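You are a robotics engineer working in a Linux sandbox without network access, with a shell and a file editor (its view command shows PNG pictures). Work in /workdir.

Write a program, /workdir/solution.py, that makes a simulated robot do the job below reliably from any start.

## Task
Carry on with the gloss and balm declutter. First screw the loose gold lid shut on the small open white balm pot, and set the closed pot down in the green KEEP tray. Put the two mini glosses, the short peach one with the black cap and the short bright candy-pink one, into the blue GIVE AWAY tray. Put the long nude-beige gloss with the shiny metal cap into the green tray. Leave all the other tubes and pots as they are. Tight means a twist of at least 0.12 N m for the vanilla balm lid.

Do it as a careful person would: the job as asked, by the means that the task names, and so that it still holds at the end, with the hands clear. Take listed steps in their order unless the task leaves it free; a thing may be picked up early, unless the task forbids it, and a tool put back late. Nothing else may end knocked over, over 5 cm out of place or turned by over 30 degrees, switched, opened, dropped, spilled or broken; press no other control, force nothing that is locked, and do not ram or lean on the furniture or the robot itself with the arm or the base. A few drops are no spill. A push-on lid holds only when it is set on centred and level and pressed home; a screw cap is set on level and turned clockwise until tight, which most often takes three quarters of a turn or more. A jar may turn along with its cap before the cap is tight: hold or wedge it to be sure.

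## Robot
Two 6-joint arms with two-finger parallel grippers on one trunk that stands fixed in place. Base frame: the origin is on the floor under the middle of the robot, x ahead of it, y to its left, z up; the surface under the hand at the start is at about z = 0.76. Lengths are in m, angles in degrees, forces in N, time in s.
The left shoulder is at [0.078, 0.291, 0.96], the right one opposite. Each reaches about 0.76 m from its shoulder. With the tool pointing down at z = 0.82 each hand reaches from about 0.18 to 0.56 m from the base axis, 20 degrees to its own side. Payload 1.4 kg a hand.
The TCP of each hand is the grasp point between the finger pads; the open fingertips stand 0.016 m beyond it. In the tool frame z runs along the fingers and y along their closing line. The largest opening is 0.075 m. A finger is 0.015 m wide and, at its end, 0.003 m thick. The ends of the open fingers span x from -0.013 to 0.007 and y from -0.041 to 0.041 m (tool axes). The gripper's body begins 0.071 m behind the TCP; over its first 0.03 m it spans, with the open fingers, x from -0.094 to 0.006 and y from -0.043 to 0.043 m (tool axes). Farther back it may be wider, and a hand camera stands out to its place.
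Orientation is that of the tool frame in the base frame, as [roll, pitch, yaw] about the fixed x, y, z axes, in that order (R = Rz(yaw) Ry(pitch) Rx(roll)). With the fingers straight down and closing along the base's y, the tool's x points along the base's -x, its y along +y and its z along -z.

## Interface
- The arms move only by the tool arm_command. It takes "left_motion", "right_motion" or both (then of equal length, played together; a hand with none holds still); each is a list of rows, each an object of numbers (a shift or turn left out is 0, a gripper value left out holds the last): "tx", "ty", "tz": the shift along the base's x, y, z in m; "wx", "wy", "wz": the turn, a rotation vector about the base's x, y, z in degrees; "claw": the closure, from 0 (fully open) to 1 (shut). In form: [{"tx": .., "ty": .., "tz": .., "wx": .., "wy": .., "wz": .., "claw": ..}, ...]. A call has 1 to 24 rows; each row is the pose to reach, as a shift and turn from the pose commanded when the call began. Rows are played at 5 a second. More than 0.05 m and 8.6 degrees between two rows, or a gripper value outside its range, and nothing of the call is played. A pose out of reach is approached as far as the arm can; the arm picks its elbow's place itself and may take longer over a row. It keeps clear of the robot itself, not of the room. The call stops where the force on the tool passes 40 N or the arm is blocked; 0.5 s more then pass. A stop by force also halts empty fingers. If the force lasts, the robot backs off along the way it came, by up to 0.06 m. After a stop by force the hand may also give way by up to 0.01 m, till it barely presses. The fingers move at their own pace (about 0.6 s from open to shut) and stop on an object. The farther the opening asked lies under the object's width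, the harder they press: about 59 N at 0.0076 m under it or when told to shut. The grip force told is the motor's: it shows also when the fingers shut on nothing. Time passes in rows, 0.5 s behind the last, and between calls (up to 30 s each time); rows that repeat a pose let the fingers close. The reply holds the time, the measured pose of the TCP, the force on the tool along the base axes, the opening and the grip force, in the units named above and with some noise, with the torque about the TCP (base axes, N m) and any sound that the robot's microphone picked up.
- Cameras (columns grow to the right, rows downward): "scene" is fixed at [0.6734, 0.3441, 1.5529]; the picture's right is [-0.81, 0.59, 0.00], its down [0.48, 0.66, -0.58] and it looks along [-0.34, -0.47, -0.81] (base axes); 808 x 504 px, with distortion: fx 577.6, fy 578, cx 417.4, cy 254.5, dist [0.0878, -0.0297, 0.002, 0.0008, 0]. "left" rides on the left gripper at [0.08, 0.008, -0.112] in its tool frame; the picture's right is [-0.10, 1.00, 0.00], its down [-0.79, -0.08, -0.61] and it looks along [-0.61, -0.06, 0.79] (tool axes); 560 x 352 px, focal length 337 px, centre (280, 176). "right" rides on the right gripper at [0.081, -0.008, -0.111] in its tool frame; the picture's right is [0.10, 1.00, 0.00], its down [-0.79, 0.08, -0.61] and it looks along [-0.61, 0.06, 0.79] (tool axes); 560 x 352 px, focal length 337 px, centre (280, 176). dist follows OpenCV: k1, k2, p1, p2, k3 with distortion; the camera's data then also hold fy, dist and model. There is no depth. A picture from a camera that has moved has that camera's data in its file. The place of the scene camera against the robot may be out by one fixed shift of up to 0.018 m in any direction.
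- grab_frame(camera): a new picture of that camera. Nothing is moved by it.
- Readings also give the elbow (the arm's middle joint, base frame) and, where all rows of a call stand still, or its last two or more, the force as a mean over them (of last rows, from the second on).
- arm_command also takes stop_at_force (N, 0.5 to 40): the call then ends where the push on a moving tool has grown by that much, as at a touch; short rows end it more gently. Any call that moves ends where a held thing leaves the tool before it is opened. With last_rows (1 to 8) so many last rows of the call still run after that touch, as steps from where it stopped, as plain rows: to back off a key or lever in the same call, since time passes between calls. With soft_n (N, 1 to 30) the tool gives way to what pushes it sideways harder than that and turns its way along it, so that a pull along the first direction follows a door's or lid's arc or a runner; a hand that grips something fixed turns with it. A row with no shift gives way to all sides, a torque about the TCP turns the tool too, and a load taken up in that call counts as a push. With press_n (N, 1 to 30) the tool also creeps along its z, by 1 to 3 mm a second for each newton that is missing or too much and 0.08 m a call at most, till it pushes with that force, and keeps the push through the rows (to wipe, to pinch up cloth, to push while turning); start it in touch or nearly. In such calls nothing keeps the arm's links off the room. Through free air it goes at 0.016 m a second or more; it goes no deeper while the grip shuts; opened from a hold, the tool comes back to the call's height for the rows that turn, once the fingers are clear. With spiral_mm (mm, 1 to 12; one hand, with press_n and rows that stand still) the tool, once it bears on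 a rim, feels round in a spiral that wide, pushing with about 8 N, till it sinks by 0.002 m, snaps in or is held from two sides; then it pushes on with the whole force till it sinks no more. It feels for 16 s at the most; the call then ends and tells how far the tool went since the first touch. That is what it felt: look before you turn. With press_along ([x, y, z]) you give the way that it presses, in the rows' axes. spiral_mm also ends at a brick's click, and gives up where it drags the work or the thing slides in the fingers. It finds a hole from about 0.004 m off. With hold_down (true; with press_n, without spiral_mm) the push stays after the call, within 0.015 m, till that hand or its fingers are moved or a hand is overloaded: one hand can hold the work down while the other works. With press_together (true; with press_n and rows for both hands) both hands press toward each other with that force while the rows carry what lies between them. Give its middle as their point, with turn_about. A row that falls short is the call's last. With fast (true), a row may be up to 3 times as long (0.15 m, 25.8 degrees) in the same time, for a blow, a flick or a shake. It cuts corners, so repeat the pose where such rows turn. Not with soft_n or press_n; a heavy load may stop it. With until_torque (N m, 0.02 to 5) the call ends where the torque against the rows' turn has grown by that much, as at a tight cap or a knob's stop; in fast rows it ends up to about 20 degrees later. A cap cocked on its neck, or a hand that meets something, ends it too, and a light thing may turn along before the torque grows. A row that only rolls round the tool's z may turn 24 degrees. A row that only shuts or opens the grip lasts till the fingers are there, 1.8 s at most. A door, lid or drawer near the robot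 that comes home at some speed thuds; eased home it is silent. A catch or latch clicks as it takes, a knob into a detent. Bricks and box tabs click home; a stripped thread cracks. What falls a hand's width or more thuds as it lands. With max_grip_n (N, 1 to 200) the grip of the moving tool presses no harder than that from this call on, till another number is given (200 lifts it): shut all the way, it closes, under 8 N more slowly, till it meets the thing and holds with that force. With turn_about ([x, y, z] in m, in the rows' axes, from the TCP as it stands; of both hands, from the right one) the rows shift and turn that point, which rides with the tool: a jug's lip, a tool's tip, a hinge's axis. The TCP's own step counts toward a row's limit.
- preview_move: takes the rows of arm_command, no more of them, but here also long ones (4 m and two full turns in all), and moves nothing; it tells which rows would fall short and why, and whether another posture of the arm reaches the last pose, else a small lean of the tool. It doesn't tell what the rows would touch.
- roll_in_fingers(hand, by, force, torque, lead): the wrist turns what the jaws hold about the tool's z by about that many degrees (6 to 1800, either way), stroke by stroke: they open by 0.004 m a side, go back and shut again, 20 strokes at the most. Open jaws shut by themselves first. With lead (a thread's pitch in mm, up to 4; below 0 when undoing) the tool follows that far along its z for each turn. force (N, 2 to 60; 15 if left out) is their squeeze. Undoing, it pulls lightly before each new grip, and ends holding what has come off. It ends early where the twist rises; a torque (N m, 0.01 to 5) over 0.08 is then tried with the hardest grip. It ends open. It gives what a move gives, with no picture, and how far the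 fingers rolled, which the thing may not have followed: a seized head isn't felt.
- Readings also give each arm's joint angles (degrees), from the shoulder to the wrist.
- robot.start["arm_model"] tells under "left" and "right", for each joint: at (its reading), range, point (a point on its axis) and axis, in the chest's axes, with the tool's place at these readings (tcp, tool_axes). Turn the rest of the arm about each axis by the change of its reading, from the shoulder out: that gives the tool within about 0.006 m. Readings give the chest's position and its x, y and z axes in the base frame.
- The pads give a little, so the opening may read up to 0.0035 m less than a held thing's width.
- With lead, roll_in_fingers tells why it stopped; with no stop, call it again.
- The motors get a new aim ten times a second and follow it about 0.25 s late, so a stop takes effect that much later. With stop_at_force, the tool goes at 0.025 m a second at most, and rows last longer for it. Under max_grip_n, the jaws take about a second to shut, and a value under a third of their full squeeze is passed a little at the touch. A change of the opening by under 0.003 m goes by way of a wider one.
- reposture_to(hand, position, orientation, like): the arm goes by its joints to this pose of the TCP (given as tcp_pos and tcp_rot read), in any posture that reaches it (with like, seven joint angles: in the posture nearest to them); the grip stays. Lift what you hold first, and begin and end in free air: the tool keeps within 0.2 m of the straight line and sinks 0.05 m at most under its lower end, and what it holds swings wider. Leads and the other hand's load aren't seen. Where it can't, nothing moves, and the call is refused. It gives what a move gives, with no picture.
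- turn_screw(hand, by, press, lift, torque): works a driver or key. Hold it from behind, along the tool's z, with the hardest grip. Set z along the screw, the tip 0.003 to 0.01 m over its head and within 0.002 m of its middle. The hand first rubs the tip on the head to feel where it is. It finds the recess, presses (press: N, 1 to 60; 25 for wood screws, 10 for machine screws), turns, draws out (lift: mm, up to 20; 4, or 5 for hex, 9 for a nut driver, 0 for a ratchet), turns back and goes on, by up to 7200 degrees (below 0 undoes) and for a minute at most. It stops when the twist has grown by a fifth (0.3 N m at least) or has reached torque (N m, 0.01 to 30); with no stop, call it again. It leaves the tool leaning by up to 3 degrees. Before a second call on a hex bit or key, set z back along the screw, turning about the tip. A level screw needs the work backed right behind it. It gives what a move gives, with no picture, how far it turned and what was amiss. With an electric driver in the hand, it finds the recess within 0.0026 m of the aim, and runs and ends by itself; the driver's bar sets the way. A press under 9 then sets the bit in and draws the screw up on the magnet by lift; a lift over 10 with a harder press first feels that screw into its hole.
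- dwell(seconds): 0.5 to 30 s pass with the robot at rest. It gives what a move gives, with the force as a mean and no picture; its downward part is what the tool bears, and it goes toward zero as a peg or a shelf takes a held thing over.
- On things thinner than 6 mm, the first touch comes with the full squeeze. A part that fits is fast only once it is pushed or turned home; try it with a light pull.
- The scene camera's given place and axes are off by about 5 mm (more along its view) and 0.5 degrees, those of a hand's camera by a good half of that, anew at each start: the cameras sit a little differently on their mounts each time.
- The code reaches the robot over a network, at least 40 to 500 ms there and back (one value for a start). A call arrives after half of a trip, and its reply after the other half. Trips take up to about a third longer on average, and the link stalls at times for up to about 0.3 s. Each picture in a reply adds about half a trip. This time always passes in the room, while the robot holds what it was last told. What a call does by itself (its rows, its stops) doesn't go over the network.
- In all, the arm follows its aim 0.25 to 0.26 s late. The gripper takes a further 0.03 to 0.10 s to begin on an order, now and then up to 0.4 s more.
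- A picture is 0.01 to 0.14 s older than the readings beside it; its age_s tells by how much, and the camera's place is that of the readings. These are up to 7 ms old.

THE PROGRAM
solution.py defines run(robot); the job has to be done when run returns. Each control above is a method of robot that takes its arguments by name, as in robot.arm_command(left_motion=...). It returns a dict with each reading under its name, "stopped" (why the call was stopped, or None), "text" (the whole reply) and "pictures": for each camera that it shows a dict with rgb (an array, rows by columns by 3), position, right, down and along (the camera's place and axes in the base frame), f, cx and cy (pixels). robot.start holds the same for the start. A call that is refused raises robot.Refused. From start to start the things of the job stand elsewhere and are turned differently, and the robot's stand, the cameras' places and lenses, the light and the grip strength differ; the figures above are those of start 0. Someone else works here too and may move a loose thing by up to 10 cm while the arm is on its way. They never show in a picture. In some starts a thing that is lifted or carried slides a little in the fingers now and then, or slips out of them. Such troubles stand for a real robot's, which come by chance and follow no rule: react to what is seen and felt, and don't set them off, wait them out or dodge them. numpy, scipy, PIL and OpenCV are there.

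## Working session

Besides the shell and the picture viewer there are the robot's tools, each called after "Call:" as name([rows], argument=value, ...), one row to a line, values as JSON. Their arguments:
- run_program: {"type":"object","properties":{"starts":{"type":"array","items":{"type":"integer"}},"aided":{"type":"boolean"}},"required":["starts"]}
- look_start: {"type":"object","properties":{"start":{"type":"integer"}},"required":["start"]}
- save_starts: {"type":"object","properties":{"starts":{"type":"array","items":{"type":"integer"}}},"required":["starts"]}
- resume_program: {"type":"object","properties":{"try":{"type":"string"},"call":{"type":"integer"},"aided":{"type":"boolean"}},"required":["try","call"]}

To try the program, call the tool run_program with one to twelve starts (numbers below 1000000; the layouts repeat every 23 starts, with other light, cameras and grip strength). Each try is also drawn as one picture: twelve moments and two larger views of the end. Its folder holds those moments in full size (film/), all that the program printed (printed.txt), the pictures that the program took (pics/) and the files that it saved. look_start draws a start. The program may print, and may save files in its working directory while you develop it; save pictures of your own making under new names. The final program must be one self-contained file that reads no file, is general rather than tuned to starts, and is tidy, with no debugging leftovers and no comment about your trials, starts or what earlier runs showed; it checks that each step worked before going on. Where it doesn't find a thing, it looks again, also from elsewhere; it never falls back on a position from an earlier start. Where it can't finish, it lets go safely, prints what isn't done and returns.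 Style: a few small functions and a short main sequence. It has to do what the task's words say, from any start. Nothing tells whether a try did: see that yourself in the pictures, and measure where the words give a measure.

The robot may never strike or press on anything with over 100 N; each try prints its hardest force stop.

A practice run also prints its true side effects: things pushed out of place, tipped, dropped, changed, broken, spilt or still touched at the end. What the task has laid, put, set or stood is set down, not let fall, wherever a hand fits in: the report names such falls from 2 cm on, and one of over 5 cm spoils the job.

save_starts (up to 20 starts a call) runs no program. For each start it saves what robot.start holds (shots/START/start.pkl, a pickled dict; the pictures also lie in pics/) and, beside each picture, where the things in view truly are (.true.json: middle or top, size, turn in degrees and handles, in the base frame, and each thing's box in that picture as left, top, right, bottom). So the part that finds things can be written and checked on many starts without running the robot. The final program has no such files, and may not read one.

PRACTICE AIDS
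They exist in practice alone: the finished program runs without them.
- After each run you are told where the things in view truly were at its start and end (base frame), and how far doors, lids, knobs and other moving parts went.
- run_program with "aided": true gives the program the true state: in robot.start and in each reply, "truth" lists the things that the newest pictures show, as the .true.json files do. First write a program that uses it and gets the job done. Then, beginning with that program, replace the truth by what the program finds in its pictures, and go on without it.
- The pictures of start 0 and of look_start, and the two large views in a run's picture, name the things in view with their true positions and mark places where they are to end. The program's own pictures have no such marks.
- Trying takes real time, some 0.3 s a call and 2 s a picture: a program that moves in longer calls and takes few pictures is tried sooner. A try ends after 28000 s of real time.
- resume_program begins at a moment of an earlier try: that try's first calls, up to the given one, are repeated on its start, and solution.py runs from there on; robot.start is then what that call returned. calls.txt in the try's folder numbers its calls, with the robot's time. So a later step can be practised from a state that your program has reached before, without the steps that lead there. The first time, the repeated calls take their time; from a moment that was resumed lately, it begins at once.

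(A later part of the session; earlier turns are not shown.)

Call:
run_program(starts=[13,10], aided=true)

```text
start 13: the program ran to its end; ended at 744 s after 357 calls; force stops 0; side effects: none; picture: runs/029_start13/film.png
truly, at the start (base frame, m): vanilla balm pot middle [0.478, 0.041, 0.768], turned -144.0 degrees; keep tray top [0.331, -0.088, 0.764], turned 104.0 degrees; peach mini lip gloss middle [0.59, 0.163, 0.767], turned -39.0 degrees; give away tray middle [0.352, 0.268, 0.774], turned -90.0 degrees; pink mini lip gloss middle [0.601, 0.154, 0.766], turned -39.0 degrees; nude lip gloss middle [0.529, -0.165, 0.767], turned -174.0 degrees; keep tray middle [0.331, -0.088, 0.774], turned 104.0 degrees; vanilla balm lid middle [0.52, -0.04, 0.764], turned -90.0 degrees; nude lip gloss wand middle [0.531, -0.184, 0.767], turned -174.0 degrees; peach mini lip gloss wand middle [0.6, 0.175, 0.767], turned -39.0 degrees; dusty rose lip gloss middle [0.619, 0.153, 0.767], turned -40.0 degrees; pink mini lip gloss wand middle [0.609, 0.163, 0.766], turned -39.0 degrees; plum lip gloss middle [0.627, 0.139, 0.767], turned -40.0 degrees; pearl lip oil middle [0.636, 0.108, 0.769], turned -40.0 degrees; slim lilac lip gloss middle [0.641, 0.136, 0.765], turned -41.0 degrees; dusty rose lip gloss wand middle [0.63, 0.166, 0.767], turned -40.0 degrees
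truly, at the end (base frame, m): vanilla balm pot middle [0.384, -0.233, 0.768], turned 13.0 degrees; keep tray top [0.331, -0.088, 0.764], turned 104.0 degrees; peach mini lip gloss middle [0.59, 0.163, 0.767], turned -39.0 degrees; give away tray middle [0.352, 0.268, 0.774], turned -90.0 degrees; pink mini lip gloss middle [0.601, 0.154, 0.766], turned -39.0 degrees; nude lip gloss middle [0.529, -0.165, 0.767], turned -174.0 degrees; keep tray middle [0.331, -0.088, 0.774], turned 104.0 degrees; vanilla balm lid middle [0.384, -0.233, 0.775], turned 139.0 degrees; nude lip gloss wand middle [0.531, -0.184, 0.767], turned -174.0 degrees; clear lip gloss wand middle [0.603, -0.171, 0.767], turned 176.0 degrees; clear lip gloss middle [0.604, -0.152, 0.767], turned 176.0 degrees; coral lip gloss middle [0.617, -0.182, 0.767], turned -4.0 degrees; coral lip gloss wand middle [0.619, -0.163, 0.767], turned -4.0 degrees; orchid shimmer lip gloss middle [0.675, -0.171, 0.771], turned -14.0 degrees; makeup brush middle [0.56, -0.44, 0.776], turned -10.0 degrees; slim cherry lipstick middle [0.62, -0.046, 0.766], turned -22.0 degrees
right 0.37 laid r222 seated r224 | F21 T0.08 r311 | F20 T0.13 r38 | F20 T0.09 r125 | F22 T0.15 r177 | F9 T0.09 r202 | F13 T0.05 r218 | F17 T0.09 r222 | F21 T0.12 r225 | F22 T0.17 r226 | F25 T0.17 r228 | F28 T0.11 r228 | F31 T0.13 r231 | F34 T0.13 r234 | F34 T0.16 r234

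start 10: the program ran to its end; ended at 563 s after 335 calls; force stops 0; side effects: none; picture: runs/029_start10/film.png
truly, at the start (base frame, m): vanilla balm pot middle [0.426, 0.042, 0.768], turned -75.0 degrees; keep tray top [0.338, -0.254, 0.764], turned 117.0 degrees; peach mini lip gloss middle [0.54, 0.163, 0.767], turned -39.0 degrees; give away tray middle [0.423, 0.234, 0.774], turned 79.0 degrees; pink mini lip gloss middle [0.551, 0.154, 0.766], turned -39.0 degrees; nude lip gloss middle [0.479, -0.165, 0.767], turned -174.0 degrees; keep tray middle [0.338, -0.254, 0.774], turned 117.0 degrees; nude lip gloss wand middle [0.481, -0.184, 0.767], turned -174.0 degrees; vanilla balm lid middle [0.47, -0.04, 0.764], turned -90.0 degrees; peach mini lip gloss wand middle [0.55, 0.175, 0.767], turned -39.0 degrees; clear lip gloss wand middle [0.553, -0.171, 0.767], turned 176.0 degrees; clear lip gloss middle [0.554, -0.152, 0.767], turned 176.0 degrees; dusty rose lip gloss middle [0.569, 0.153, 0.767], turned -40.0 degrees; pink mini lip gloss wand middle [0.559, 0.163, 0.766], turned -39.0 degrees; plum lip gloss middle [0.577, 0.139, 0.767], turned -40.0 degrees; coral lip gloss middle [0.567, -0.182, 0.767], turned -4.0 degrees
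truly, at the end (base frame, m): vanilla balm pot middle [0.314, -0.038, 0.768], turned 81.0 degrees; keep tray top [0.338, -0.254, 0.764], turned 117.0 degrees; peach mini lip gloss middle [0.54, 0.163, 0.767], turned -39.0 degrees; give away tray middle [0.423, 0.234, 0.774], turned 79.0 degrees; pink mini lip gloss middle [0.551, 0.154, 0.766], turned -39.0 degrees; nude lip gloss middle [0.479, -0.165, 0.767], turned -174.0 degrees; keep tray middle [0.338, -0.254, 0.774], turned 117.0 degrees; vanilla balm lid middle [0.314, -0.038, 0.775], turned -3.0 degrees; nude lip gloss wand middle [0.481, -0.184, 0.767], turned -174.0 degrees; slim cherry lipstick middle [0.57, -0.046, 0.766], turned -22.0 degrees; clear lip gloss middle [0.554, -0.152, 0.767], turned 176.0 degrees; coral lip gloss wand middle [0.569, -0.163, 0.767], turned -4.0 degrees; slim cherry lipstick cap middle [0.588, -0.001, 0.766], turned -22.0 degrees; clear lip gloss wand middle [0.553, -0.171, 0.767], turned 176.0 degrees; coral lip gloss middle [0.567, -0.182, 0.767], turned -4.0 degrees; pearl lip oil middle [0.586, 0.108, 0.769], turned -40.0 degrees
right 0.37 laid r94 seated r95 | F21 T0.09 r183 | F22 T0.05 r271 | F22 T0.04 r359 | F22 T0.04 r50 | F10 T0.08 r73 | F14 T0.10 r77 | F18 T0.10 r80 | F23 T0.18 r83 | F24 T0.16 r86 | F27 T0.18 r87 | F28 T0.24 r89 | F32 T0.23 r96 | F36 T0.17 r95 | F37 T0.13 r84
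```

```bash
cd /workdir && cat build.sh && wc -l src/* && cat src/00_head* src/10_arm*
```

```text
#!/bin/bash
# usage: build.sh [experiment main]
cd /workdir; cat src/[0-9]*.py > solution.py
cp solution.py tmp/core.py
if [ -n "$1" ]; then cat exp/dev.py "$1" >> solution.py; fi
   79 src/00_head.py
  238 src/10_arm.py
   91 src/20_view.py
  106 src/30_calib.py
  142 src/40_things.py
  223 src/50_handling.py
   89 src/60_lid.py
   42 src/70_main.py
 1010 total
"""Gloss and balm declutter.

Each arm first measures its own errors from the wood grain that its hand camera sees.
Every thing is then found by colour and shape, looked at from close by, gripped with the
fingertips and carried low over the table. Lengths are in m and angles in degrees.
"""
from contextlib import suppress
from dataclasses import dataclass
from functools import cached_property
from itertools import chain, combinations, product
from typing import NamedTuple

import cv2
import numpy as np
from scipy.ndimage import map_coordinates
from scipy.optimize import least_squares, minimize
from scipy.spatial.transform import Rotation

TABLE = 0.76
UP = np.array([0.0, 0.0, 1.0])


class Setback(Exception):
    """A step did not work and may be tried again."""


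# ---------------------------------------------------------------- geometry

def turn(vector):
    return cv2.Rodrigues(np.radians(np.asarray(vector, float)))[0]


def pose(position, rotation=np.eye(3)):
    result = np.eye(4)
    result[:3, :3], result[:3, 3] = rotation, position
    return result


def gap(goal, start):
    """Shift and turn, in base axes, that lead from one pose to another."""
    spin = Rotation.from_matrix(goal[:3, :3] @ start[:3, :3].T).as_rotvec(degrees=True)
    return np.r_[goal[:3, 3] - start[:3, 3], spin]


def moved(start, shift, spin=(0, 0, 0)):
    return pose(start[:3, 3] + shift, turn(spin) @ start[:3, :3])


def lifted(start, z):
    return moved(start, UP * (z - start[2, 3]))


def transform(matrix, points):
    """Apply a pose, a homography or a camera matrix to rows of points."""
    result = points @ matrix[:, :-1].T + matrix[:, -1]
    return result[..., :-1] / result[..., -1:]


def hand(position, yaw, lean, roll=0.0):
    """Pose of fingertips that point down, leaning out towards the heading yaw."""
    return pose(position, turn(UP * yaw) @ turn([roll, 0, 0]) @ turn([0, 180 - lean, 0]))


def heading(vector):
    return np.degrees(np.arctan2(vector[1], vector[0]))


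def nearest(angle, target, period):
    return target + (angle - target + period / 2) % period - period / 2


def apart(first, second):
    return np.linalg.norm(first[:2, 3] - second[:2, 3])


def along(angle):
    return np.array([np.cos(np.radians(angle)), np.sin(np.radians(angle)), 0.0])


# ---------------------------------------------------------------- arms

OPENING = 0.075
TIP = pose([0.003, 0, 0.016])
JOINTS = [0, 1, 3, 4, 5, 6]
CRUISE = TABLE + 0.045
LEAST_ELBOW = 26  # a straighter arm sways
MARGIN = np.array([2, 2, 3.5, 1.5, 2, 2])
STIFFNESS = np.radians([80, 80, 80, 10, 10, 10])
DEAD_BAND = np.array([0.17, 0.7, 0.45, 0.3, 0.3, 0.28])
SHOULDER_LAG = 9.4  # with more, the arm counts as blocked
BACKLASH = np.array([0.14, 0.02, 0.02, 0.02, 0.08, 0.05])
# Spread of the errors: joint zeros, sag under weight, base height and tilt, camera mount.
ERROR_SPREAD = np.r_[0.01, 1, 1, 2, 2, 2, 0.01, 1, 1, 3, 3, 0.01, 0.003, 0.5, 0.5, [0.003] * 3, [0.4] * 3]


class Arm:
    """One arm, steered by the true pose of the point between its fingertips."""

    def __init__(self, robot, side):
        model = robot.start["arm_model"][side]
        chest = pose(robot.start["chest position"], np.transpose(robot.start["chest axes"]))
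        self.robot, self.side = robot, side
        self.sign = 1 if side == "left" else -1
        self.zero = np.array(model["at"])[JOINTS]
        self.limits = np.array(model["range"])[JOINTS].T
        self.limits[0, 2] = LEAST_ELBOW
        self.pivots = transform(chest, np.array(model["point"])[JOINTS])
        self.axes = np.array(model["axis"])[JOINTS] @ chest[:3, :3].T
        self.home = chest @ pose(model["tcp"], Rotation.from_matrix(np.transpose(model["tool_axes"])).as_matrix())
        self.error = np.zeros(len(ERROR_SPREAD))
        self.q, self.aim, self.slack = self.zero, self.zero, np.zeros(6)
        self.load, self.origin, self.parked, self.woods = None, None, False, []
        self.habit = 0  # the yaw that the hand prefers, from the arm's own bearing
        self.read(robot.start)

    def read(self, reply):
        q = np.array(reply[self.side + "_joint angles"])[JOINTS]
        angles = Rotation.from_euler("xyz", reply[self.side + "_tcp_rot"], degrees=True)
        self.tcp = pose(reply[self.side + "_tcp_pos"], angles.as_matrix())
        self.slack = np.clip(self.slack + q - self.q, -BACKLASH, BACKLASH)
        self.q, self.reply, self.width = q, reply, reply[self.side + "_width"]

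    def chain(self, q):
        """Pose of the TCP as the motors read it, and the fingertips' motion per degree."""
        frame, pivots, axes = np.eye(4), [], []
        for pivot, axis, angle in zip(self.pivots, self.axes, q - self.zero):
            pivots.append(transform(frame, pivot))
            axes.append(frame[:3, :3] @ axis)
            rotation = turn(axis * angle)
            frame = frame @ pose(pivot - rotation @ pivot, rotation)
        tcp = frame @ self.home
        levers = np.cross(axes, (tcp @ TIP)[:3, 3] - np.array(pivots))
        return tcp, np.vstack([np.radians(levers.T), np.transpose(axes)])

    def correction(self, q, slack):
        """Transform from where the hand is read to where it truly is."""
        tcp, jacobian = self.chain(q)
        centre = tcp[:3, :3] @ [-0.045, 0, -0.14]
        weight = np.degrees(jacobian[2]) + np.cross(jacobian[3:].T, centre)[:, 2]
        true_q = q + self.error[:6] + self.error[6:12] * weight - slack
        tilt = turn([*self.error[13:15], 0])
        base = pose(self.pivots[0] - tilt @ self.pivots[0] + UP * self.error[12], tilt)
        return base @ self.chain(true_q)[0] @ np.linalg.inv(tcp)

    def tip(self):
        return self.correction(self.q, self.slack) @ self.tcp @ TIP

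    def solve(self, goal, q, margin=1.0):
        """Joint angles that bring the fingertips to a pose, or None if it is out of reach."""
        rounding = np.linalg.inv(self.chain(self.q)[0]) @ self.tcp
        low, high = self.limits[0] + margin * MARGIN, self.limits[1] - margin * MARGIN
        for _ in range(20):
            tcp, jacobian = self.chain(q)
            miss = gap(goal, self.correction(q, self.slack) @ tcp @ rounding @ TIP)
            if np.abs(miss[:3]).max() < 5e-5 and np.abs(miss[3:]).max() < 0.02:
                return q
            step = np.linalg.lstsq(jacobian, miss, rcond=None)[0]
            q = np.clip(q + step / max(1, np.abs(step).max() / 25), low, high)
        return None

    def effort(self, goal):
        """How awkward a pose is, by the hand's tilt and twist and the elbow's straightness."""
        q, tilt = self.solve(goal, self.zero, margin=3), np.degrees(np.arccos(-goal[2, 2].clip(-1, 1)))
        if q is None:
            return np.inf
        return tilt + 2 * max(0, tilt - 32) + 0.8 * max(0, 58 - q[2]) + 2 * max(0, 46 - q[2]) + 0.06 * abs(q[5] - self.sign * self.habit)

    def bearing(self, place):
        return heading(place[:2, 3] - self.pivots[0, :2])

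    def distance(self, place):
        return apart(place, pose(self.pivots[0]))

    def send(self, aims, opening=None, **options):
        """Command a row for each set of joint angles."""
        start = self.chain(self.aim)[0]
        rows = [dict(zip(["tx", "ty", "tz", "wx", "wy", "wz"], gap(self.chain(aim)[0], start).tolist())) for aim in aims]
        if opening is not None:
            rows = [dict(row, claw=float(np.clip(1 - opening / OPENING, 0, 1))) for row in rows]
        try:
            self.read(self.robot.arm_command(**{self.side + "_motion": rows}, **options))
        except self.robot.Refused as refusal:
            raise Setback(refusal) from refusal
        self.aim, self.parked = aims[-1], False
        trouble = self.reply["stopped"] or next((key for key in self.reply if "out of reach" in key), None)
        if trouble:
            self.relax()
            raise Setback(trouble)

    def relax(self):
        """Make the commanded pose the measured one."""
        self.aim = self.q
        with suppress(self.robot.Refused):
            self.read(self.robot.reposture_to(hand=self.side, position=self.reply[self.side + "_tcp_pos"],
                                              orientation=self.reply[self.side + "_tcp_rot"],
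                                              like=self.reply[self.side + "_joint angles"]))

    def follow(self, path, **options):
        """Run through joint angles, leading each joint by its friction."""
        start, previous, lead, aims = self.q, self.q, self.aim - self.q, []
        for q, rest in zip(path, np.abs(path[-1] - np.array([self.q] + path[:-1]))):
            wanted = np.where(q > previous, DEAD_BAND, -DEAD_BAND)
            if np.abs(path[-1] - start).max() < 2:
                wanted = np.where((lead / wanted > 1) & (lead / wanted < 2), lead, wanted)
            lead = lead + np.clip(wanted - lead, -0.35, 0.35) * (np.maximum(rest, np.abs(path[-1] - start)) > 0.04)
            aims.append(q + lead)
            previous = q
        self.send(aims, **options)

    def posture(self, tip):
        """Place, yaw, lean and roll of the fingertips, with the yaw on the wrist's own side."""
        yaw, roll, pitch = Rotation.from_matrix(tip[:3, :3] @ turn([0, 180, 0])).as_euler("ZXY", degrees=True)
        return np.r_[tip[:3, 3], nearest(yaw, self.bearing(tip), 360), -pitch, roll]

    def move(self, goal, step=0.025, **options):
        """Go straight to a pose, easing in and out."""
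        start, end, q = self.posture(self.tip()), self.posture(goal), self.solve(goal, self.zero)
        if q is None:
            raise Setback("a pose is out of reach")
        rows = max(np.linalg.norm((end - start)[:3]) / step, (np.abs(q - self.q) / [4, 3, 4, 4.5, 4.5, 4.5]).max(),
                   np.linalg.norm(gap(goal, self.tip())[3:]) / 4.5)
        legs = int(rows / 22) + 1
        count = max(6, int(rows / legs) + 3)
        path = [self.q]
        for share in np.add.outer(range(legs), 0.5 - 0.5 * np.cos(np.pi * np.arange(1, count + 1) / count)).flat:
            x, y, z, *angles = start + (end - start) * share / legs
            path.append(self.solve(hand([x, y, z], *angles), path[-1], margin=0.5))
            if path[-1] is None:
                raise Setback("the way is out of reach")
        for leg in range(legs):
            self.follow(path[1 + leg * count:1 + (leg + 1) * count], **options)

    def settle(self, goal, sideways=0.0007, upright=0.0012):
        """Creep to a pose against the joints' friction, mostly with the wrist; tell if it got near."""
        def there():
            miss = gap(goal, self.tip())
            return np.linalg.norm(miss[:2]) < sideways and abs(miss[2]) < upright

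        weights = 1 / np.array([0.0002, 0.0002, 0.0005, 0.7, 0.7, 0.7])
        for gain in np.geomspace(1, 0.5, 16):
            if there():
                self.rest()
            if there():
                return True
            jacobian = self.chain(self.q)[1]
            system = np.vstack([jacobian * weights[:, None], np.diag([10, 20, 8, 2.5, 2.5, 2.5])])
            step = np.linalg.lstsq(system, np.r_[gap(goal, self.tip()) * weights, np.zeros(6)], rcond=None)[0]
            step *= gain * (np.linalg.norm(jacobian[:3] * step, axis=0) > 0.0002)
            step += np.sign(step) * np.maximum(0, 0.55 * gain * DEAD_BAND - np.sign(step) * (self.aim - self.q))
            self.send([self.aim + step * share for share in (0.3, 0.7, 1, 1)])
        return np.linalg.norm(gap(goal, self.tip())[:3]) < 0.003

    def twist(self, angle, force):
        """Turn the grip about the upright while pressing down; tell the torque that it meets in the end."""
        def press(q):
            lags = -np.degrees(self.chain(q)[1][2]) / STIFFNESS
            return lags * min(force, SHOULDER_LAG / lags[1])

        shares = [0.2, 0.4, 0.6, 0.8, 1, 1]
        self.send([self.aim + (self.q + press(self.q) - self.aim) * share for share in shares])
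        start, path = self.tip(), [self.q]
        for part in np.linspace(0, angle, 24)[1:]:
            path.append(self.solve(moved(start, 0, UP * part), path[-1], margin=0.5))
            if path[-1] is None:
                self.relax()
                raise Setback("the turn is out of reach")
        leads = np.clip(np.diff(path, axis=0) / 0.1, -1, 1) * DEAD_BAND * [1, 0, 1, 1, 1, 1]
        self.send([q + lead + press(q) for q, lead in zip(path[1:], leads)])
        torque = -np.sign(angle) * self.reply[self.side + "_torque"][2]
        self.send([self.aim + (self.q - self.aim) * share for share in shares])
        return torque

    def rise(self):
        if self.tip()[2, 3] < CRUISE - 0.008:
            self.move(lifted(self.tip(), CRUISE), step=0.008)

    def cruise(self, goal, **options):
        """Go to a pose well above the table, drawing the hand in on the way if need be."""
        self.rise()
        try:
            self.move(goal, **options)
        except Setback as setback:
            if "way is out of reach" not in str(setback):
                raise
            bearing = self.bearing((self.tip() + goal) / 2)
            self.move(lifted(hand(self.pivots[0] + 0.42 * along(bearing), bearing, 15), goal[2, 3]), **options)
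            self.move(goal)

    def travel(self, goal, **options):
        """Go to any pose, by way of the cruising height unless it is close by."""
        far = apart(goal, self.tip()) > 0.012 or np.linalg.norm(gap(goal, self.tip())[3:]) > 15
        if far:
            self.cruise(lifted(goal, max(goal[2, 3], CRUISE)), **options)
        if not far or goal[2, 3] < CRUISE - 0.002:
            self.move(goal, step=0.008, **options)

    def park(self):
        if not self.parked:
            self.cruise(hand([0.24, self.sign * 0.40, TABLE + 0.19], 0, 0))
        self.parked = True

    def grip(self, opening, **options):
        self.send([self.aim] * 5, opening, **options)

    def rest(self):
        """Wait till the hand no longer sways."""
        for _ in range(6):
            before = self.tcp
            self.read(self.robot.dwell(seconds=0.5))
            if np.linalg.norm((self.tcp - before)[:3, 3]) < 0.0004:
                return

    def look(self):
        self.rest()
        return View(self.robot.grab_frame(camera=self.side)["pictures"][self.side], self)
```

```bash
cd /workdir && cat src/20_view* src/30_calib* 
```

```text
# ---------------------------------------------------------------- pictures

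FINGER = np.array([[x, y, z] for z, xs, ys in [(0.017, (-0.005, 0.007), (0, 0.0045)), (-0.06, (-0.06, 0.008), (-0.001, 0.026))]
                   for x in xs for y in ys])
# Middle and spread of each colour's tones: logs of red over green, green over blue and brightness.
COLOURS = {"wood": ([0.0, 0.0, -0.1], [0.10, 0.07, 0.45]),
           "black": ([-0.42, -0.22, -1.0], [0.07, 0.06, 0.38]),
           "white": ([-0.44, -0.19, 0.9], [0.05, 0.05, 0.40]),
           "cream": ([-0.44, -0.06, 1.15], [0.04, 0.04, 0.20]),
           "gold": ([-0.30, 0.16, 0.75], [0.07, 0.11, 0.35]),
           "beige": ([-0.255, -0.19, 0.8], [0.045, 0.035, 0.28]),
           "pearl": ([-0.33, -0.11, 0.8], [0.03, 0.025, 0.25]),
           "candy": ([0.11, -0.45, 0.55], [0.08, 0.06, 0.40]),
           "mauve": ([-0.13, -0.35, 0.3], [0.06, 0.05, 0.35]),
           "green": ([-0.60, -0.13, 0.75], [0.055, 0.045, 0.55]),
           "blue": ([-0.60, -0.35, 0.65], [0.06, 0.055, 0.60])}


class View:
    """A picture without distortion, and the camera's true place."""

    def __init__(self, picture, arm=None):
        self.lens = np.array([[picture["f"], 0, picture["cx"] - 0.5],
                              [0, picture.get("fy", picture["f"]), picture["cy"] - 0.5], [0, 0, 1]])
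        self.rgb = picture["rgb"].astype(np.float32)
        if picture.get("dist") is not None:
            self.rgb = cv2.undistort(self.rgb, self.lens, np.array(picture["dist"], float))
        axes = Rotation.from_matrix(np.transpose([picture["right"], picture["down"], picture["along"]]))
        self.given, self.arm = pose(picture["position"], axes.as_matrix()), arm
        logs = np.log(cv2.GaussianBlur(self.rgb, (0, 0), 0.8) + 4)
        self.raw_tones = np.dstack([logs[..., 0] - logs[..., 1], logs[..., 1] - logs[..., 2], logs.mean(2)])
        self.woods = arm.woods if arm else []
        self.woods.append(np.median(self.raw_tones[(self.raw_tones[..., 0] > 0.3) & (self.raw_tones[..., 2] < 4.9)], axis=0))
        if arm:
            self.q, self.slack, self.tcp, self.width, self.load = arm.q, arm.slack, arm.tcp, arm.width, arm.load
        self.update()

    def update(self):
        """Place the camera by the arm's present calibration."""
        self.camera = self.given
        if self.arm:
            correction = self.arm.correction(self.q, self.slack)
            self.camera = correction @ self.given @ pose(self.arm.error[15:18], turn(self.arm.error[18:]))
            self.tool = correction @ self.tcp
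        self.matrix = self.lens @ np.linalg.inv(self.camera)[:3]

    def project(self, points):
        return transform(self.matrix, points)

    def plane(self, z):
        """Homography from x and y at a height to pixels."""
        return np.c_[self.matrix[:, :2], self.matrix[:, 2] * z + self.matrix[:, 3]]

    def ground(self, pixels, z=TABLE):
        return transform(np.linalg.inv(self.plane(z)), pixels)

    @cached_property
    def tones(self):
        """The pixels' tones against those that the wood has in this camera."""
        return self.raw_tones - np.median(self.woods, axis=0)

    def wood(self):
        return (np.abs(self.tones) < [0.27, 0.22, 0.55]).all(2)

    @cached_property
    def clear(self):
        """Pixels that the gripper and its load do not cover."""
        mask = np.ones(self.rgb.shape[:2], np.float32)
        if self.arm:
            bodies = [(FINGER + [0, self.width / 2, 0]) * [1, side, 1] for side in (1, -1)]
            for corners in bodies + ([] if self.load is None else [transform(TIP, self.load)]):
                cv2.fillConvexPoly(mask, cv2.convexHull(np.int32(self.project(transform(self.tool, corners)))), 0)
            mask[285:] = 0
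        return mask

    @cached_property
    def odds(self):
        odds = {name: (1 + np.sum(((self.tones - np.float32(middle)) / np.float32(spread)) ** 2, axis=2) / 8) ** -6
                for name, (middle, spread) in COLOURS.items()}
        total = sum(odds.values()) + 0.003
        return {name: self.clear * value / total for name, value in odds.items()}

    def share(self, colours):
        """How surely each pixel has one of some colours."""
        return sum(self.odds[name] for name in colours.split())

    def score(self, colours):
        """1 for some colours, 0 for glare and for what is covered, -1 for all else."""
        return self.share(colours) + self.share(colours + " white cream").clip(max=self.clear) - self.clear


# ---------------------------------------------------------------- calibration

MAP = np.array([[0.001, 0, 0.15], [0, 0.001, -0.55], [0, 0, 1]])
MAP_SIZE = (700, 1100)
JITTER = np.array([0.0004, 0.0004, 0.0002, 0.04, 0.04, 0.07])
FINGER_ENDS = np.array([[0.006, -0.039, 0.016], [0.006, 0.039, 0.016]])
# Ahead, sideways, height of the fingertips, yaw from the arm's own bearing, lean.
SURVEY = [(0.31, 0.24, 0.19, 0, 0), (0.38, 0.08, 0.16, 15, 0), (0.44, 0.26, 0.13, -45, 8),
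          (0.52, 0.20, 0.13, 0, 20), (0.58, 0.12, 0.07, -10, 33), (0.52, 0.04, 0.07, 35, 22),
          (0.47, 0.10, 0.08, 80, 3), (0.50, 0.14, 0.06, 10, 12), (0.47, 0.05, 0.07, -50, 10)]


def grain_map(view):
    """The wood grain as seen from straight above, and where it is seen."""
    def flat(image):
        return cv2.warpPerspective(image, warp, MAP_SIZE, flags=cv2.INTER_LINEAR | cv2.WARP_INVERSE_MAP)

    def mean(radius):
        return cv2.GaussianBlur(grey * seen, (0, 0), radius) / (cv2.GaussianBlur(seen, (0, 0), radius) + 1e-6)

    warp = view.plane(TABLE) @ MAP
    grey = flat(cv2.GaussianBlur(np.log(view.rgb.sum(2) + 10), (0, 0), 0.7))
    cells = np.moveaxis(np.indices(MAP_SIZE[::-1])[::-1], 0, 2)
    near = np.linalg.norm(transform(MAP, cells) - view.camera[:2, 3], axis=2) < 1.5 * (view.camera[2, 3] - TABLE)
    near &= cells @ warp[2, :2] + warp[2, 2] > 0
    seen = np.float32(near & (flat(cv2.erode(np.float32(view.wood()), np.ones((7, 7)))) > 0.99))
    return np.clip((mean(0.9) - mean(4)) * seen, -0.05, 0.05), seen, warp


def match_grain(first, second, half, reach):
    """Rows of a pixel in each of two pictures that show one spot, and a 2 x 2 weight."""
    edge, matches = half + reach, []
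    shared = cv2.blur(first[1], (2 * half,) * 2) * cv2.blur(second[1], (2 * half,) * 2)
    for y, x in np.argwhere(shared[edge:-edge:half, edge:-edge:half] > 0.55) * half + edge:
        scores = cv2.matchTemplate(second[0][y - edge:y + edge + 1, x - edge:x + edge + 1],
                                   first[0][y - half:y + half + 1, x - half:x + half + 1], cv2.TM_CCORR_NORMED)
        _, best, _, (i, j) = cv2.minMaxLoc(scores)
        if best < 0.5 or not (0 < i < 2 * reach and 0 < j < 2 * reach):
            continue
        peak = scores[j - 1:j + 2, i - 1:i + 2].astype(float)
        skew = (peak[0, 2] + peak[2, 0] - peak[0, 0] - peak[2, 2]) / 4
        curve = np.array([[2 * best - peak[1, 0] - peak[1, 2], skew], [skew, 2 * best - peak[0, 1] - peak[2, 1]]])
        if np.linalg.eigvalsh(curve)[0] > 0.003:
            fine = np.linalg.solve(curve, [peak[1, 2] - peak[1, 0], peak[2, 1] - peak[0, 1]]) / 2
            matches.append(np.r_[transform(first[2], np.array([x, y])),
                                 transform(second[2], fine + [x + i - reach, y + j - reach]),
                                 np.linalg.cholesky(curve / (1.05 - best)).T.ravel()])
    return np.reshape(matches, (-1, 8))


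def finger_pixels(views):
    """Where the ends of the open fingers stand out against the wood."""
    redness, ends = np.array([view.rgb[..., 0] - view.rgb[..., 1] for view in views]), []
    woods = np.array([view.wood() for view in views])
    for x, y in np.int32(views[0].project(transform(views[0].tool, FINGER_ENDS))):
        clearest = np.argsort(-woods[:, y - 32:y + 25, x - 30:x + 30].sum((1, 2)))[:5]
        window = np.median(redness[clearest, y - 32:y + 40, x - 45:x + 45], axis=0)
        finger, wood = np.percentile(window, [3, 65])
        cover = np.clip(2 * (wood - window) / (wood - finger) - 0.5, 0, 1)
        _, labels, stats, _ = cv2.connectedComponentsWithStats(np.uint8(cover > 0.7))
        cover *= cv2.dilate(np.uint8(labels == 1 + stats[1:, cv2.CC_STAT_AREA].argmax()), np.ones((5, 5)))
        top = np.interp(3.0, np.maximum.accumulate(cover.sum(1)), np.arange(len(cover)))
        rows = np.exp(-0.5 * (np.arange(len(cover)) - top - 2) ** 2) @ cover
        ends.append([x - 45 + rows @ np.arange(len(rows)) / rows.sum(), y - 32 + top])
    return np.array(ends)


def calibrate(arm, views):
    """Fit the arm's errors so that all pictures agree on the grain and on the fingers."""
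    def misfit(scaled):
        error, jitters = np.split(scaled, [len(ERROR_SPREAD)])
        if not np.array_equal(arm.error, error * ERROR_SPREAD):
            arm.error = error * ERROR_SPREAD
            for view in views:
                view.update()
        cameras = np.array([moved(view.camera, jitter[:3], jitter[3:])
                            for view, jitter in zip(views, jitters.reshape(-1, 6) * JITTER)])[owners]
        directions = np.einsum("nkij,nkj->nki", cameras[..., :3, :3], rays)
        spots = cameras[..., :2, 3] + directions[..., :2] * (TABLE - cameras[..., 2:3, 3]) / directions[..., 2:]
        grain = np.einsum("nij,nj->ni", weights, spots[:, 0] - spots[:, 1]).ravel() * 1000 / tolerance
        fingers = np.mean([view.project(transform(view.tool, FINGER_ENDS)) for view in views], axis=0) - ends
        return np.r_[np.sign(grain) * np.sqrt(np.log1p(grain ** 2)), fingers.ravel() / 0.3, scaled]

    ends, scaled = finger_pixels(views), np.zeros(len(ERROR_SPREAD) + 6 * len(views))
    for half, reach, tolerance in [(26, 20, 2.0), (20, 8, 0.5), (14, 3, 0.2)]:
        maps = [grain_map(view) for view in views]
        found = {pair: match_grain(maps[pair[0]], maps[pair[1]], half, reach)
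                 for pair in combinations(range(len(views)), 2)}
        owners = np.repeat(list(found), [len(rows) for rows in found.values()], axis=0)
        matches = np.vstack(list(found.values()))
        rays = np.dstack([matches[:, :4].reshape(-1, 2, 2), np.ones((len(matches), 2))]) @ np.linalg.inv(views[0].lens).T
        weights = matches[:, 4:].reshape(-1, 2, 2)
        scaled = least_squares(misfit, scaled, ftol=1e-3, max_nfev=15, x_scale=30.0).x
        misfit(scaled)


def sweep(arm):
    """Pictures of the table from many sides."""
    views = []
    for x, y, z, yaw, lean in SURVEY:
        place = pose([x, arm.sign * y, TABLE + z])
        arm.cruise(hand(place[:3, 3], arm.bearing(place) + arm.sign * yaw, lean), opening=OPENING)
        views.append(arm.look())
    return views
```

```bash
cd /workdir && cat src/40_things* 
```

```text
# ---------------------------------------------------------------- finding things

HALF_TURN = pose([0, 0, 0], turn(UP * 180))
RING = np.array([along(angle) for angle in range(0, 360, 10)])


def disc(radius, *heights):
    return np.vstack([RING * radius + UP * height for height in heights])


def rod(radius, *ends):
    return np.vstack([RING[::2, [2, 0, 1]] * radius + [end, 0, 0.007] for end in ends])


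def slab(length, width, height):
    return RING * 0.012 + np.sign(RING + 1e-6) * [length / 2 - 0.012, width / 2 - 0.012, 0] + UP * height


class Part(NamedTuple):
    """A convex body, with the least shares of it that must have its colours and be in view."""
    colours: str
    corners: np.ndarray
    filled: float = 0.55
    seen: float = 0.7


@dataclass(eq=False)
class Thing:
    name: str
    parts: list
    halo: np.ndarray  # a wider outline, into which the first part's colours do not run on
    turns: tuple = ()  # headings to try against that of a patch; none for what is round
    width: float = 0.0  # between the jaws
    yaw: float = 0.0  # of the hand against the thing's length
    slot: tuple = (0, 0)  # its place in a tray


POT_BODY = np.vstack([disc(0.019, 0, 0.009), disc(0.0175, 0.017)])
TRAY_BODY = np.vstack([slab(0.160, 0.105, 0), slab(0.170, 0.115, 0.028)])
SHINY = "gold white cream pearl"
LID = Thing("lid", [Part("gold", disc(0.0195, 0, 0.009), 0.2), Part(SHINY, disc(0.0195, 0, 0.009), 0.6)],
            disc(0.028, 0, 0.009), width=0.039)
POT = Thing("open pot", [Part("cream white", POT_BODY, seen=0.35), Part("cream", disc(0.009, 0.016), 0.33, 0)],
            disc(0.027, 0, 0.017), width=0.038)
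CLOSED = Thing("closed pot", [Part("gold", disc(0.0195, 0.0105, 0.0195), 0.2), Part(SHINY, disc(0.0192, 0, 0.0195))],
               disc(0.028, 0, 0.0195), width=0.039, slot=(0.036, 0.017))
PEACH = Thing("peach mini gloss", [Part("beige", rod(0.005, -0.029, -0.008)), Part("black", rod(0.0068, -0.005, 0.031), 0.33)],
              rod(0.006, -0.043, 0.033), (0, 180), 0.062, 90, (0.012, 0.018))
PINK = Thing("pink mini gloss", [Part("candy", rod(0.0058, -0.028, 0.028))],
             rod(0.006, -0.042, 0.042), (0,), 0.060, 90, (0.012, 0.018))
NUDE = Thing("nude gloss", [Part("beige", rod(0.005, -0.052, -0.001), seen=0.85),
                            Part("white blue black green", rod(0.006, 0.004, 0.055), 0.33, 0.3)],
             rod(0.006, -0.066, 0.055), (0, 180), 0.014, 0, (0, 0.020))
KEEP = Thing("green tray", [Part("green", TRAY_BODY, 0.45, 0.15)], slab(0.21, 0.155, 0.014), (0, 60, 120))
GIVE = Thing("blue tray", [Part("blue", TRAY_BODY, 0.45, 0.15)], slab(0.21, 0.155, 0.014), (0, 60, 120))


def covered(sums, pixels):
    """Sum of a score over the convex hull of some pixels, from its sums along the rows."""
    start = cv2.convexHull(np.float32(pixels))[:, 0].astype(float)
    edge = np.roll(start, 1, axis=0) - start
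    top, bottom = np.clip([start[:, 1].min(), start[:, 1].max()], 0, len(sums) - 1)
    rows = top + (bottom - top) * (np.arange(48) + 0.5) / 48
    share = (rows[:, None] - start[:, 1]) / (edge[:, 1] + 1e-9)
    columns, hit = start[:, 0] + share * edge[:, 0], (share >= 0) & (share <= 1)
    sides = columns.min(1, where=hit, initial=1e4), columns.max(1, where=hit, initial=-1e4)
    left, right = (map_coordinates(sums, [rows, side - 0.5], order=1, mode="nearest") for side in sides)
    return (right - left).mean() * (bottom - top)


def area(view, place, corners, image=None):
    """Pixels that an outline takes up, or the sum of an image over them."""
    pixels = np.float32(view.project(transform(place, corners)))
    return 1e-6 + (cv2.contourArea(cv2.convexHull(pixels)) if image is None else covered(np.cumsum(image, axis=1), pixels))


def clutter(view, place, corners, colour="wood"):
    """The share of an outline that is not seen to be bare."""
    return 1 - area(view, place, corners, view.share(colour)) / area(view, place, corners)


def align(view, outlines, place, turning, step):
    """Shift a level pose till its outlines cover the most of their scores."""
    def shifted(x):
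        return moved(place, [x[0] * step, x[1] * step, 0], UP * x[2] * 8 if turning else (0, 0, 0))

    def loss(x):
        return -sum(covered(sums, view.project(transform(shifted(x), corners))) for sums, corners in outlines)

    count = 3 if turning else 2
    options = {"initial_simplex": np.eye(count + 1, count) - 0.3, "xatol": 0.015, "fatol": np.inf, "maxfev": 150}
    result = minimize(loss, np.zeros(count), method="Nelder-Mead", options=options)
    return -result.fun, shifted(result.x)


def resembles(view, thing, place, strictness=1.0):
    """Whether enough of a thing is in view there, has its colours and ends where it should."""
    for part in thing.parts:
        whole, seen, filled = (area(view, place, part.corners, image) for image in (None, view.clear, view.share(part.colours)))
        if seen < part.seen * whole or filled < strictness * part.filled * seen - 0.1 * (whole - seen) - 1:
            return False
    colours, corners = thing.parts[0][:2]
    spilt, around = (area(view, place, thing.halo, image) - area(view, place, corners, image)
                     for image in (view.share(colours), view.clear))
    return spilt < 0.25 * around + 1


def guesses(view, thing, floor):
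    """Poses suggested by the patches of a thing's first colours that are about its size."""
    colours, corners = thing.parts[0][:2]
    middle, size = (corners.min(0) + corners.max(0)) / 2, np.ptp(corners[:, 0])
    patches = cv2.morphologyEx(np.uint8(view.share(colours) > 0.5), cv2.MORPH_OPEN, np.ones((3, 3)))
    _, labels, stats, _ = cv2.connectedComponentsWithStats(cv2.morphologyEx(patches, cv2.MORPH_CLOSE, np.ones((7, 7))))
    for label in 1 + np.argsort(-stats[1:, cv2.CC_STAT_AREA])[:25]:
        points = view.ground(np.argwhere(labels == label)[:, ::-1], floor + middle[2])
        centre, (spreads, axes) = points.mean(0), np.linalg.eigh(np.cov(points.T))
        if 0.12 < centre[0] < 0.8 and abs(centre[1]) < 0.52 and 0.35 < np.sqrt(12 * spreads[1]) / size < 1.8:
            for angle in np.add(thing.turns, heading(axes[:, 1])) if thing.turns else [0]:
                yield pose([*centre, floor], turn(UP * angle)) @ pose([-middle[0], 0, 0])


def lies_in(tray, place):
    return (np.abs((np.linalg.inv(tray) @ place)[:2, 3]) < [0.078, 0.05]).all()


def detect(views, thing, expected=None, tray=None):
    """The pose of a thing where it shows best in some pictures, or None. A tray dulls its colours."""
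    best_score, best = 0, None
    for view in views:
        outlines = [(np.cumsum(view.score(part.colours), axis=1), part.corners) for part in thing.parts]
        starts = [] if expected is None else [expected, expected @ HALF_TURN][:1 + (180 in thing.turns)]
        for count, guess in enumerate(chain(starts, guesses(view, thing, TABLE if expected is None else expected[2, 3]))):
            score, place = align(view, outlines, guess, thing.turns, np.ptp(thing.halo[:, 1]) / 12 + 0.002)
            score *= 1.03 if count < len(starts) else 1
            if score > best_score and (resembles(view, thing, place) if tray is None else
                                       lies_in(tray, place) and resembles(view, thing, place, 0.5)):
                best_score, best = score, place
    if best is not None and expected is not None and 180 not in thing.turns and best[:3, 0] @ expected[:3, 0] < 0:
        best = best @ HALF_TURN
    return best
```

```bash
cd /workdir && cat src/50_handling* 
```

```text
# ---------------------------------------------------------------- handling things

LEANS = range(0, 41, 4)
TRAY_FLOOR = pose(UP * 0.004)
FINGER_ROOM = disc(0.012, 0)
CLOSE_BY = 0.37  # up to here an arm can press with its whole force


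class Desk:
    """The two arms, and where each thing was last seen."""

    def __init__(self, robot):
        self.robot, self.places, self.views = robot, {}, []
        self.arms = [Arm(robot, "left"), Arm(robot, "right")]

    def take(self, arm):
        """Clear the table for one arm."""
        for other in self.arms:
            if other is not arm:
                other.park()
        return arm

    def survey(self):
        """Pictures of the whole table, taken anew after any setback."""
        if not self.views:
            for arm in self.arms:
                views = sweep(self.take(arm))
                if not arm.error.any():
                    calibrate(arm, views)
                self.views += views
        return self.views

    def find(self, thing):
        """Roughly where a thing is."""
        if thing not in self.places:
            place = detect(self.survey(), thing)
            if place is None:
                self.take(None)
                place = detect([View(self.robot.grab_frame(camera="scene")["pictures"]["scene"])], thing)
            self.note(thing, place)
        return self.places[thing]

    def note(self, thing, place):
        if place is None:
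            self.places.pop(thing, None)
            raise Setback(f"the {thing.name} is not to be seen")
        inside = thing.width and any(lies_in(self.places[tray], place) for tray in (KEEP, GIVE) if tray in self.places)
        self.places[thing] = lifted(place, TABLE + (TRAY_FLOOR[2, 3] if inside else 0))

    def watch(self, arm, thing, aim, tolerance):
        """Follow a thing with the hand till it lies where the hand was aimed."""
        for _ in range(5):
            place = self.find(thing)
            self.take(arm).travel(aim(place), opening=OPENING if arm.load is None else None)
            view = arm.look()
            self.note(thing, detect([view], thing, place))
            if apart(place, self.places[thing]) < tolerance:
                return view
        raise Setback(f"the {thing.name} does not keep its place")

    def inspect(self, arm, thing):
        """Look at a thing and its surroundings from above."""
        return self.watch(arm, thing, lambda place: overhead(arm, place), 0.035)

    def nearest_arm(self, *things):
        return min(self.arms, key=lambda arm: max(arm.distance(self.find(thing)) for thing in things))


def overhead(arm, place):
    return min((hand(place[:3, 3], arm.bearing(place) + arm.habit, lean) @ pose([0.04, 0, -0.13]) for lean in range(-8, 33, 8)),
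               key=arm.effort)


def grip_pose(thing, place, yaw, lean, roll):
    """Pose of the fingertips round a thing, just clear of what it lies on."""
    if thing.turns:
        yaw = nearest(heading(place[:3, 0]) + thing.yaw, yaw, 180)
    height = 0.0025 + 0.003 * np.sin(np.radians(lean)) + 0.015 * np.sin(np.radians(abs(roll)))
    return hand(place[:3, 3] + UP * height - along(yaw) * (0.002 if thing.yaw else 0), yaw, lean, roll)


def best_grip(arm, thing, place, leans, view=None):
    """Effort, and yaw, lean and roll, of the easiest grip; with a picture, one with room for the fingers."""
    bearing, options = arm.bearing(place), []
    yaws = bearing + np.arange(-90, 91, 15)
    if thing.turns:
        yaws = {nearest(heading(place[:3, 0]) + thing.yaw, bearing + side, 180) for side in (-40, 40)}
    for yaw, lean, roll in product(yaws, leans, range(-12, 13, 4) if thing is NUDE else [0]):
        effort = arm.effort(grip_pose(thing, place, yaw, lean, roll))
        if view:
            effort += sum(40 * clutter(view, moved(place, along(yaw + side) * (thing.width / 2 + 0.012)), FINGER_ROOM)
                          for side in (-90, 90))
        options.append((effort, (yaw, lean, roll)))
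    return min(options)


def end_leans(thing, lean):
    """A tube that is held by its ends may roll on the way; all else must stay level."""
    return LEANS if thing.yaw else [lean]


def plan(arm, thing, start, end, view=None):
    """Effort and grip with which an arm can carry a thing from one place to another."""
    options = []
    for lean in LEANS:
        effort, grip = best_grip(arm, thing, start, [lean], view)
        if np.isfinite(effort):
            effort += best_grip(arm, thing, end, end_leans(thing, lean))[0]
        options.append((effort, grip))
    return min(options)


def end_pose(arm, thing, place, grip):
    """Pose of the fingertips that stands a held thing in a place."""
    return grip_pose(thing, place, *best_grip(arm, thing, place, end_leans(thing, grip[1]))[1])


def close_jaws(arm, thing, goal):
    """Creep the last bit round a thing and grip it."""
    arm.move(goal, step=0.003)
    if not arm.settle(goal, 0.001):
        raise Setback(f"the fingers do not get round the {thing.name}")
    arm.grip(0)
    if not -0.0042 < arm.width - thing.width < 0.0015:
        raise Setback(f"the fingers missed the {thing.name}")
    arm.origin = arm.tip()


def pick(desk, arm, thing, grip):
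    def aim(height):
        return lambda place: moved(grip_pose(thing, place, *grip), UP * height)

    desk.watch(arm, thing, aim(0.04), 0.012)
    desk.watch(arm, thing, aim(0.024), 0.005)
    goal = aim(0)(desk.places[thing])
    above = goal @ pose([0, 0, -0.009])
    arm.move(above, step=0.004, opening=thing.width + 0.018)
    arm.settle(above, 0.0012, 0.002)
    close_jaws(arm, thing, goal)
    arm.load = transform(np.linalg.inv(arm.tip()) @ desk.places[thing], 1.1 * np.vstack([part.corners for part in thing.parts]))
    arm.rise()


def let_go(arm):
    arm.load = arm.origin = None
    arm.grip(arm.width + 0.016)


def set_down(arm, goal):
    """Lower what is held till it stands, let go and come away."""
    above = moved(goal, UP * 0.009)
    arm.travel(above)
    arm.settle(above, 0.002, 0.002)
    arm.move(goal, step=0.003)
    let_go(arm)
    arm.rise()


def room_map(views):
    """How far round each cell of the map most pictures show the bare table."""
    def flat(view, image):
        return cv2.warpPerspective(image, view.plane(TABLE) @ MAP, MAP_SIZE, flags=cv2.WARP_INVERSE_MAP)

    bare = sum(flat(view, view.share("wood") - 0.6 * view.clear) for view in views) > 0
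    return cv2.distanceTransform(cv2.medianBlur(np.uint8(bare), 5), cv2.DIST_L2, 5) * MAP[0, 0]


def free_spot(desk, thing, arm, carrier):
    """A bare place on the table, as near to an arm as the carrier can bring a thing."""
    def cost(spot):
        column, row = np.int32(transform(np.linalg.inv(MAP), spot[:2, 3]))
        spare = room[row, column] - thing.halo.max()
        return (50 * max(0, 0.02 - spare) + 6 * max(0, 0.045 - spare) + 20 * max(0, carrier.distance(spot) - 0.5)
                + 8 * max(0, arm.distance(spot) - CLOSE_BY) + 3 * max(0, 0.33 - arm.distance(spot)) + apart(spot, place))

    place, room = desk.find(thing), room_map(desk.survey())
    spot = min((pose([x, y, TABLE], place[:3, :3]) for x in np.arange(0.3, 0.56, 0.01) for y in np.arange(-0.3, 0.301, 0.01)), key=cost)
    desk.take(carrier).travel(overhead(carrier, spot), opening=OPENING)
    if clutter(carrier.look(), spot, disc(thing.halo.max() + 0.015, 0)) > 0.2:
        raise Setback("the chosen spot is no longer free")
    return spot


def bring_near(desk, thing, arm):
    """Carry a thing to, or towards, a place where an arm has room to work on it."""
    carrier = min(desk.arms, key=lambda other: best_grip(other, thing, desk.find(thing), LEANS)[0] + 25 * (other is not arm))
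    spot = free_spot(desk, thing, arm, carrier)
    view = desk.inspect(carrier, thing)
    effort, grip = plan(carrier, thing, desk.places[thing], spot, view)
    if not np.isfinite(effort):
        raise Setback(f"the {thing.name} is out of reach")
    pick(desk, carrier, thing, grip)
    set_down(carrier, end_pose(carrier, thing, spot, grip))
    desk.note(thing, spot)


def slot_in(view, tray, place, thing):
    """The emptier of a thing's two places in a tray, in the tray's axes."""
    slot = TRAY_FLOOR @ pose([*thing.slot, 0])
    outline = slab(np.ptp(thing.halo[:, 0]), max(0.04, np.ptp(thing.halo[:, 1])), 0)
    return min(slot, HALF_TURN @ slot, key=lambda slot: clutter(view, place @ slot, outline, tray.parts[0].colours))


def stow(desk, thing, tray):
    """Bring a thing one carry nearer to its tray; tell whether it already lies in there."""
    arm = desk.nearest_arm(tray)
    view = desk.inspect(arm, tray)
    if detect([view], thing, desk.places.get(thing), desk.places[tray]) is not None:
        return True
    slot = slot_in(view, tray, desk.places[tray], thing)
    arm = min(desk.arms, key=lambda arm: plan(arm, thing, desk.find(thing), desk.places[tray] @ slot)[0])
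    view = desk.inspect(arm, thing)
    effort, grip = plan(arm, thing, desk.places[thing], desk.places[tray] @ slot, view)
    if not np.isfinite(effort):
        bring_near(desk, thing, desk.nearest_arm(tray))
        return False
    pick(desk, arm, thing, grip)
    desk.watch(arm, tray, lambda place: lifted(end_pose(arm, thing, place @ slot, grip), CRUISE), 0.015)
    set_down(arm, end_pose(arm, thing, desk.places[tray] @ slot, grip))
    desk.note(thing, desk.places[tray] @ slot)
    return False
```

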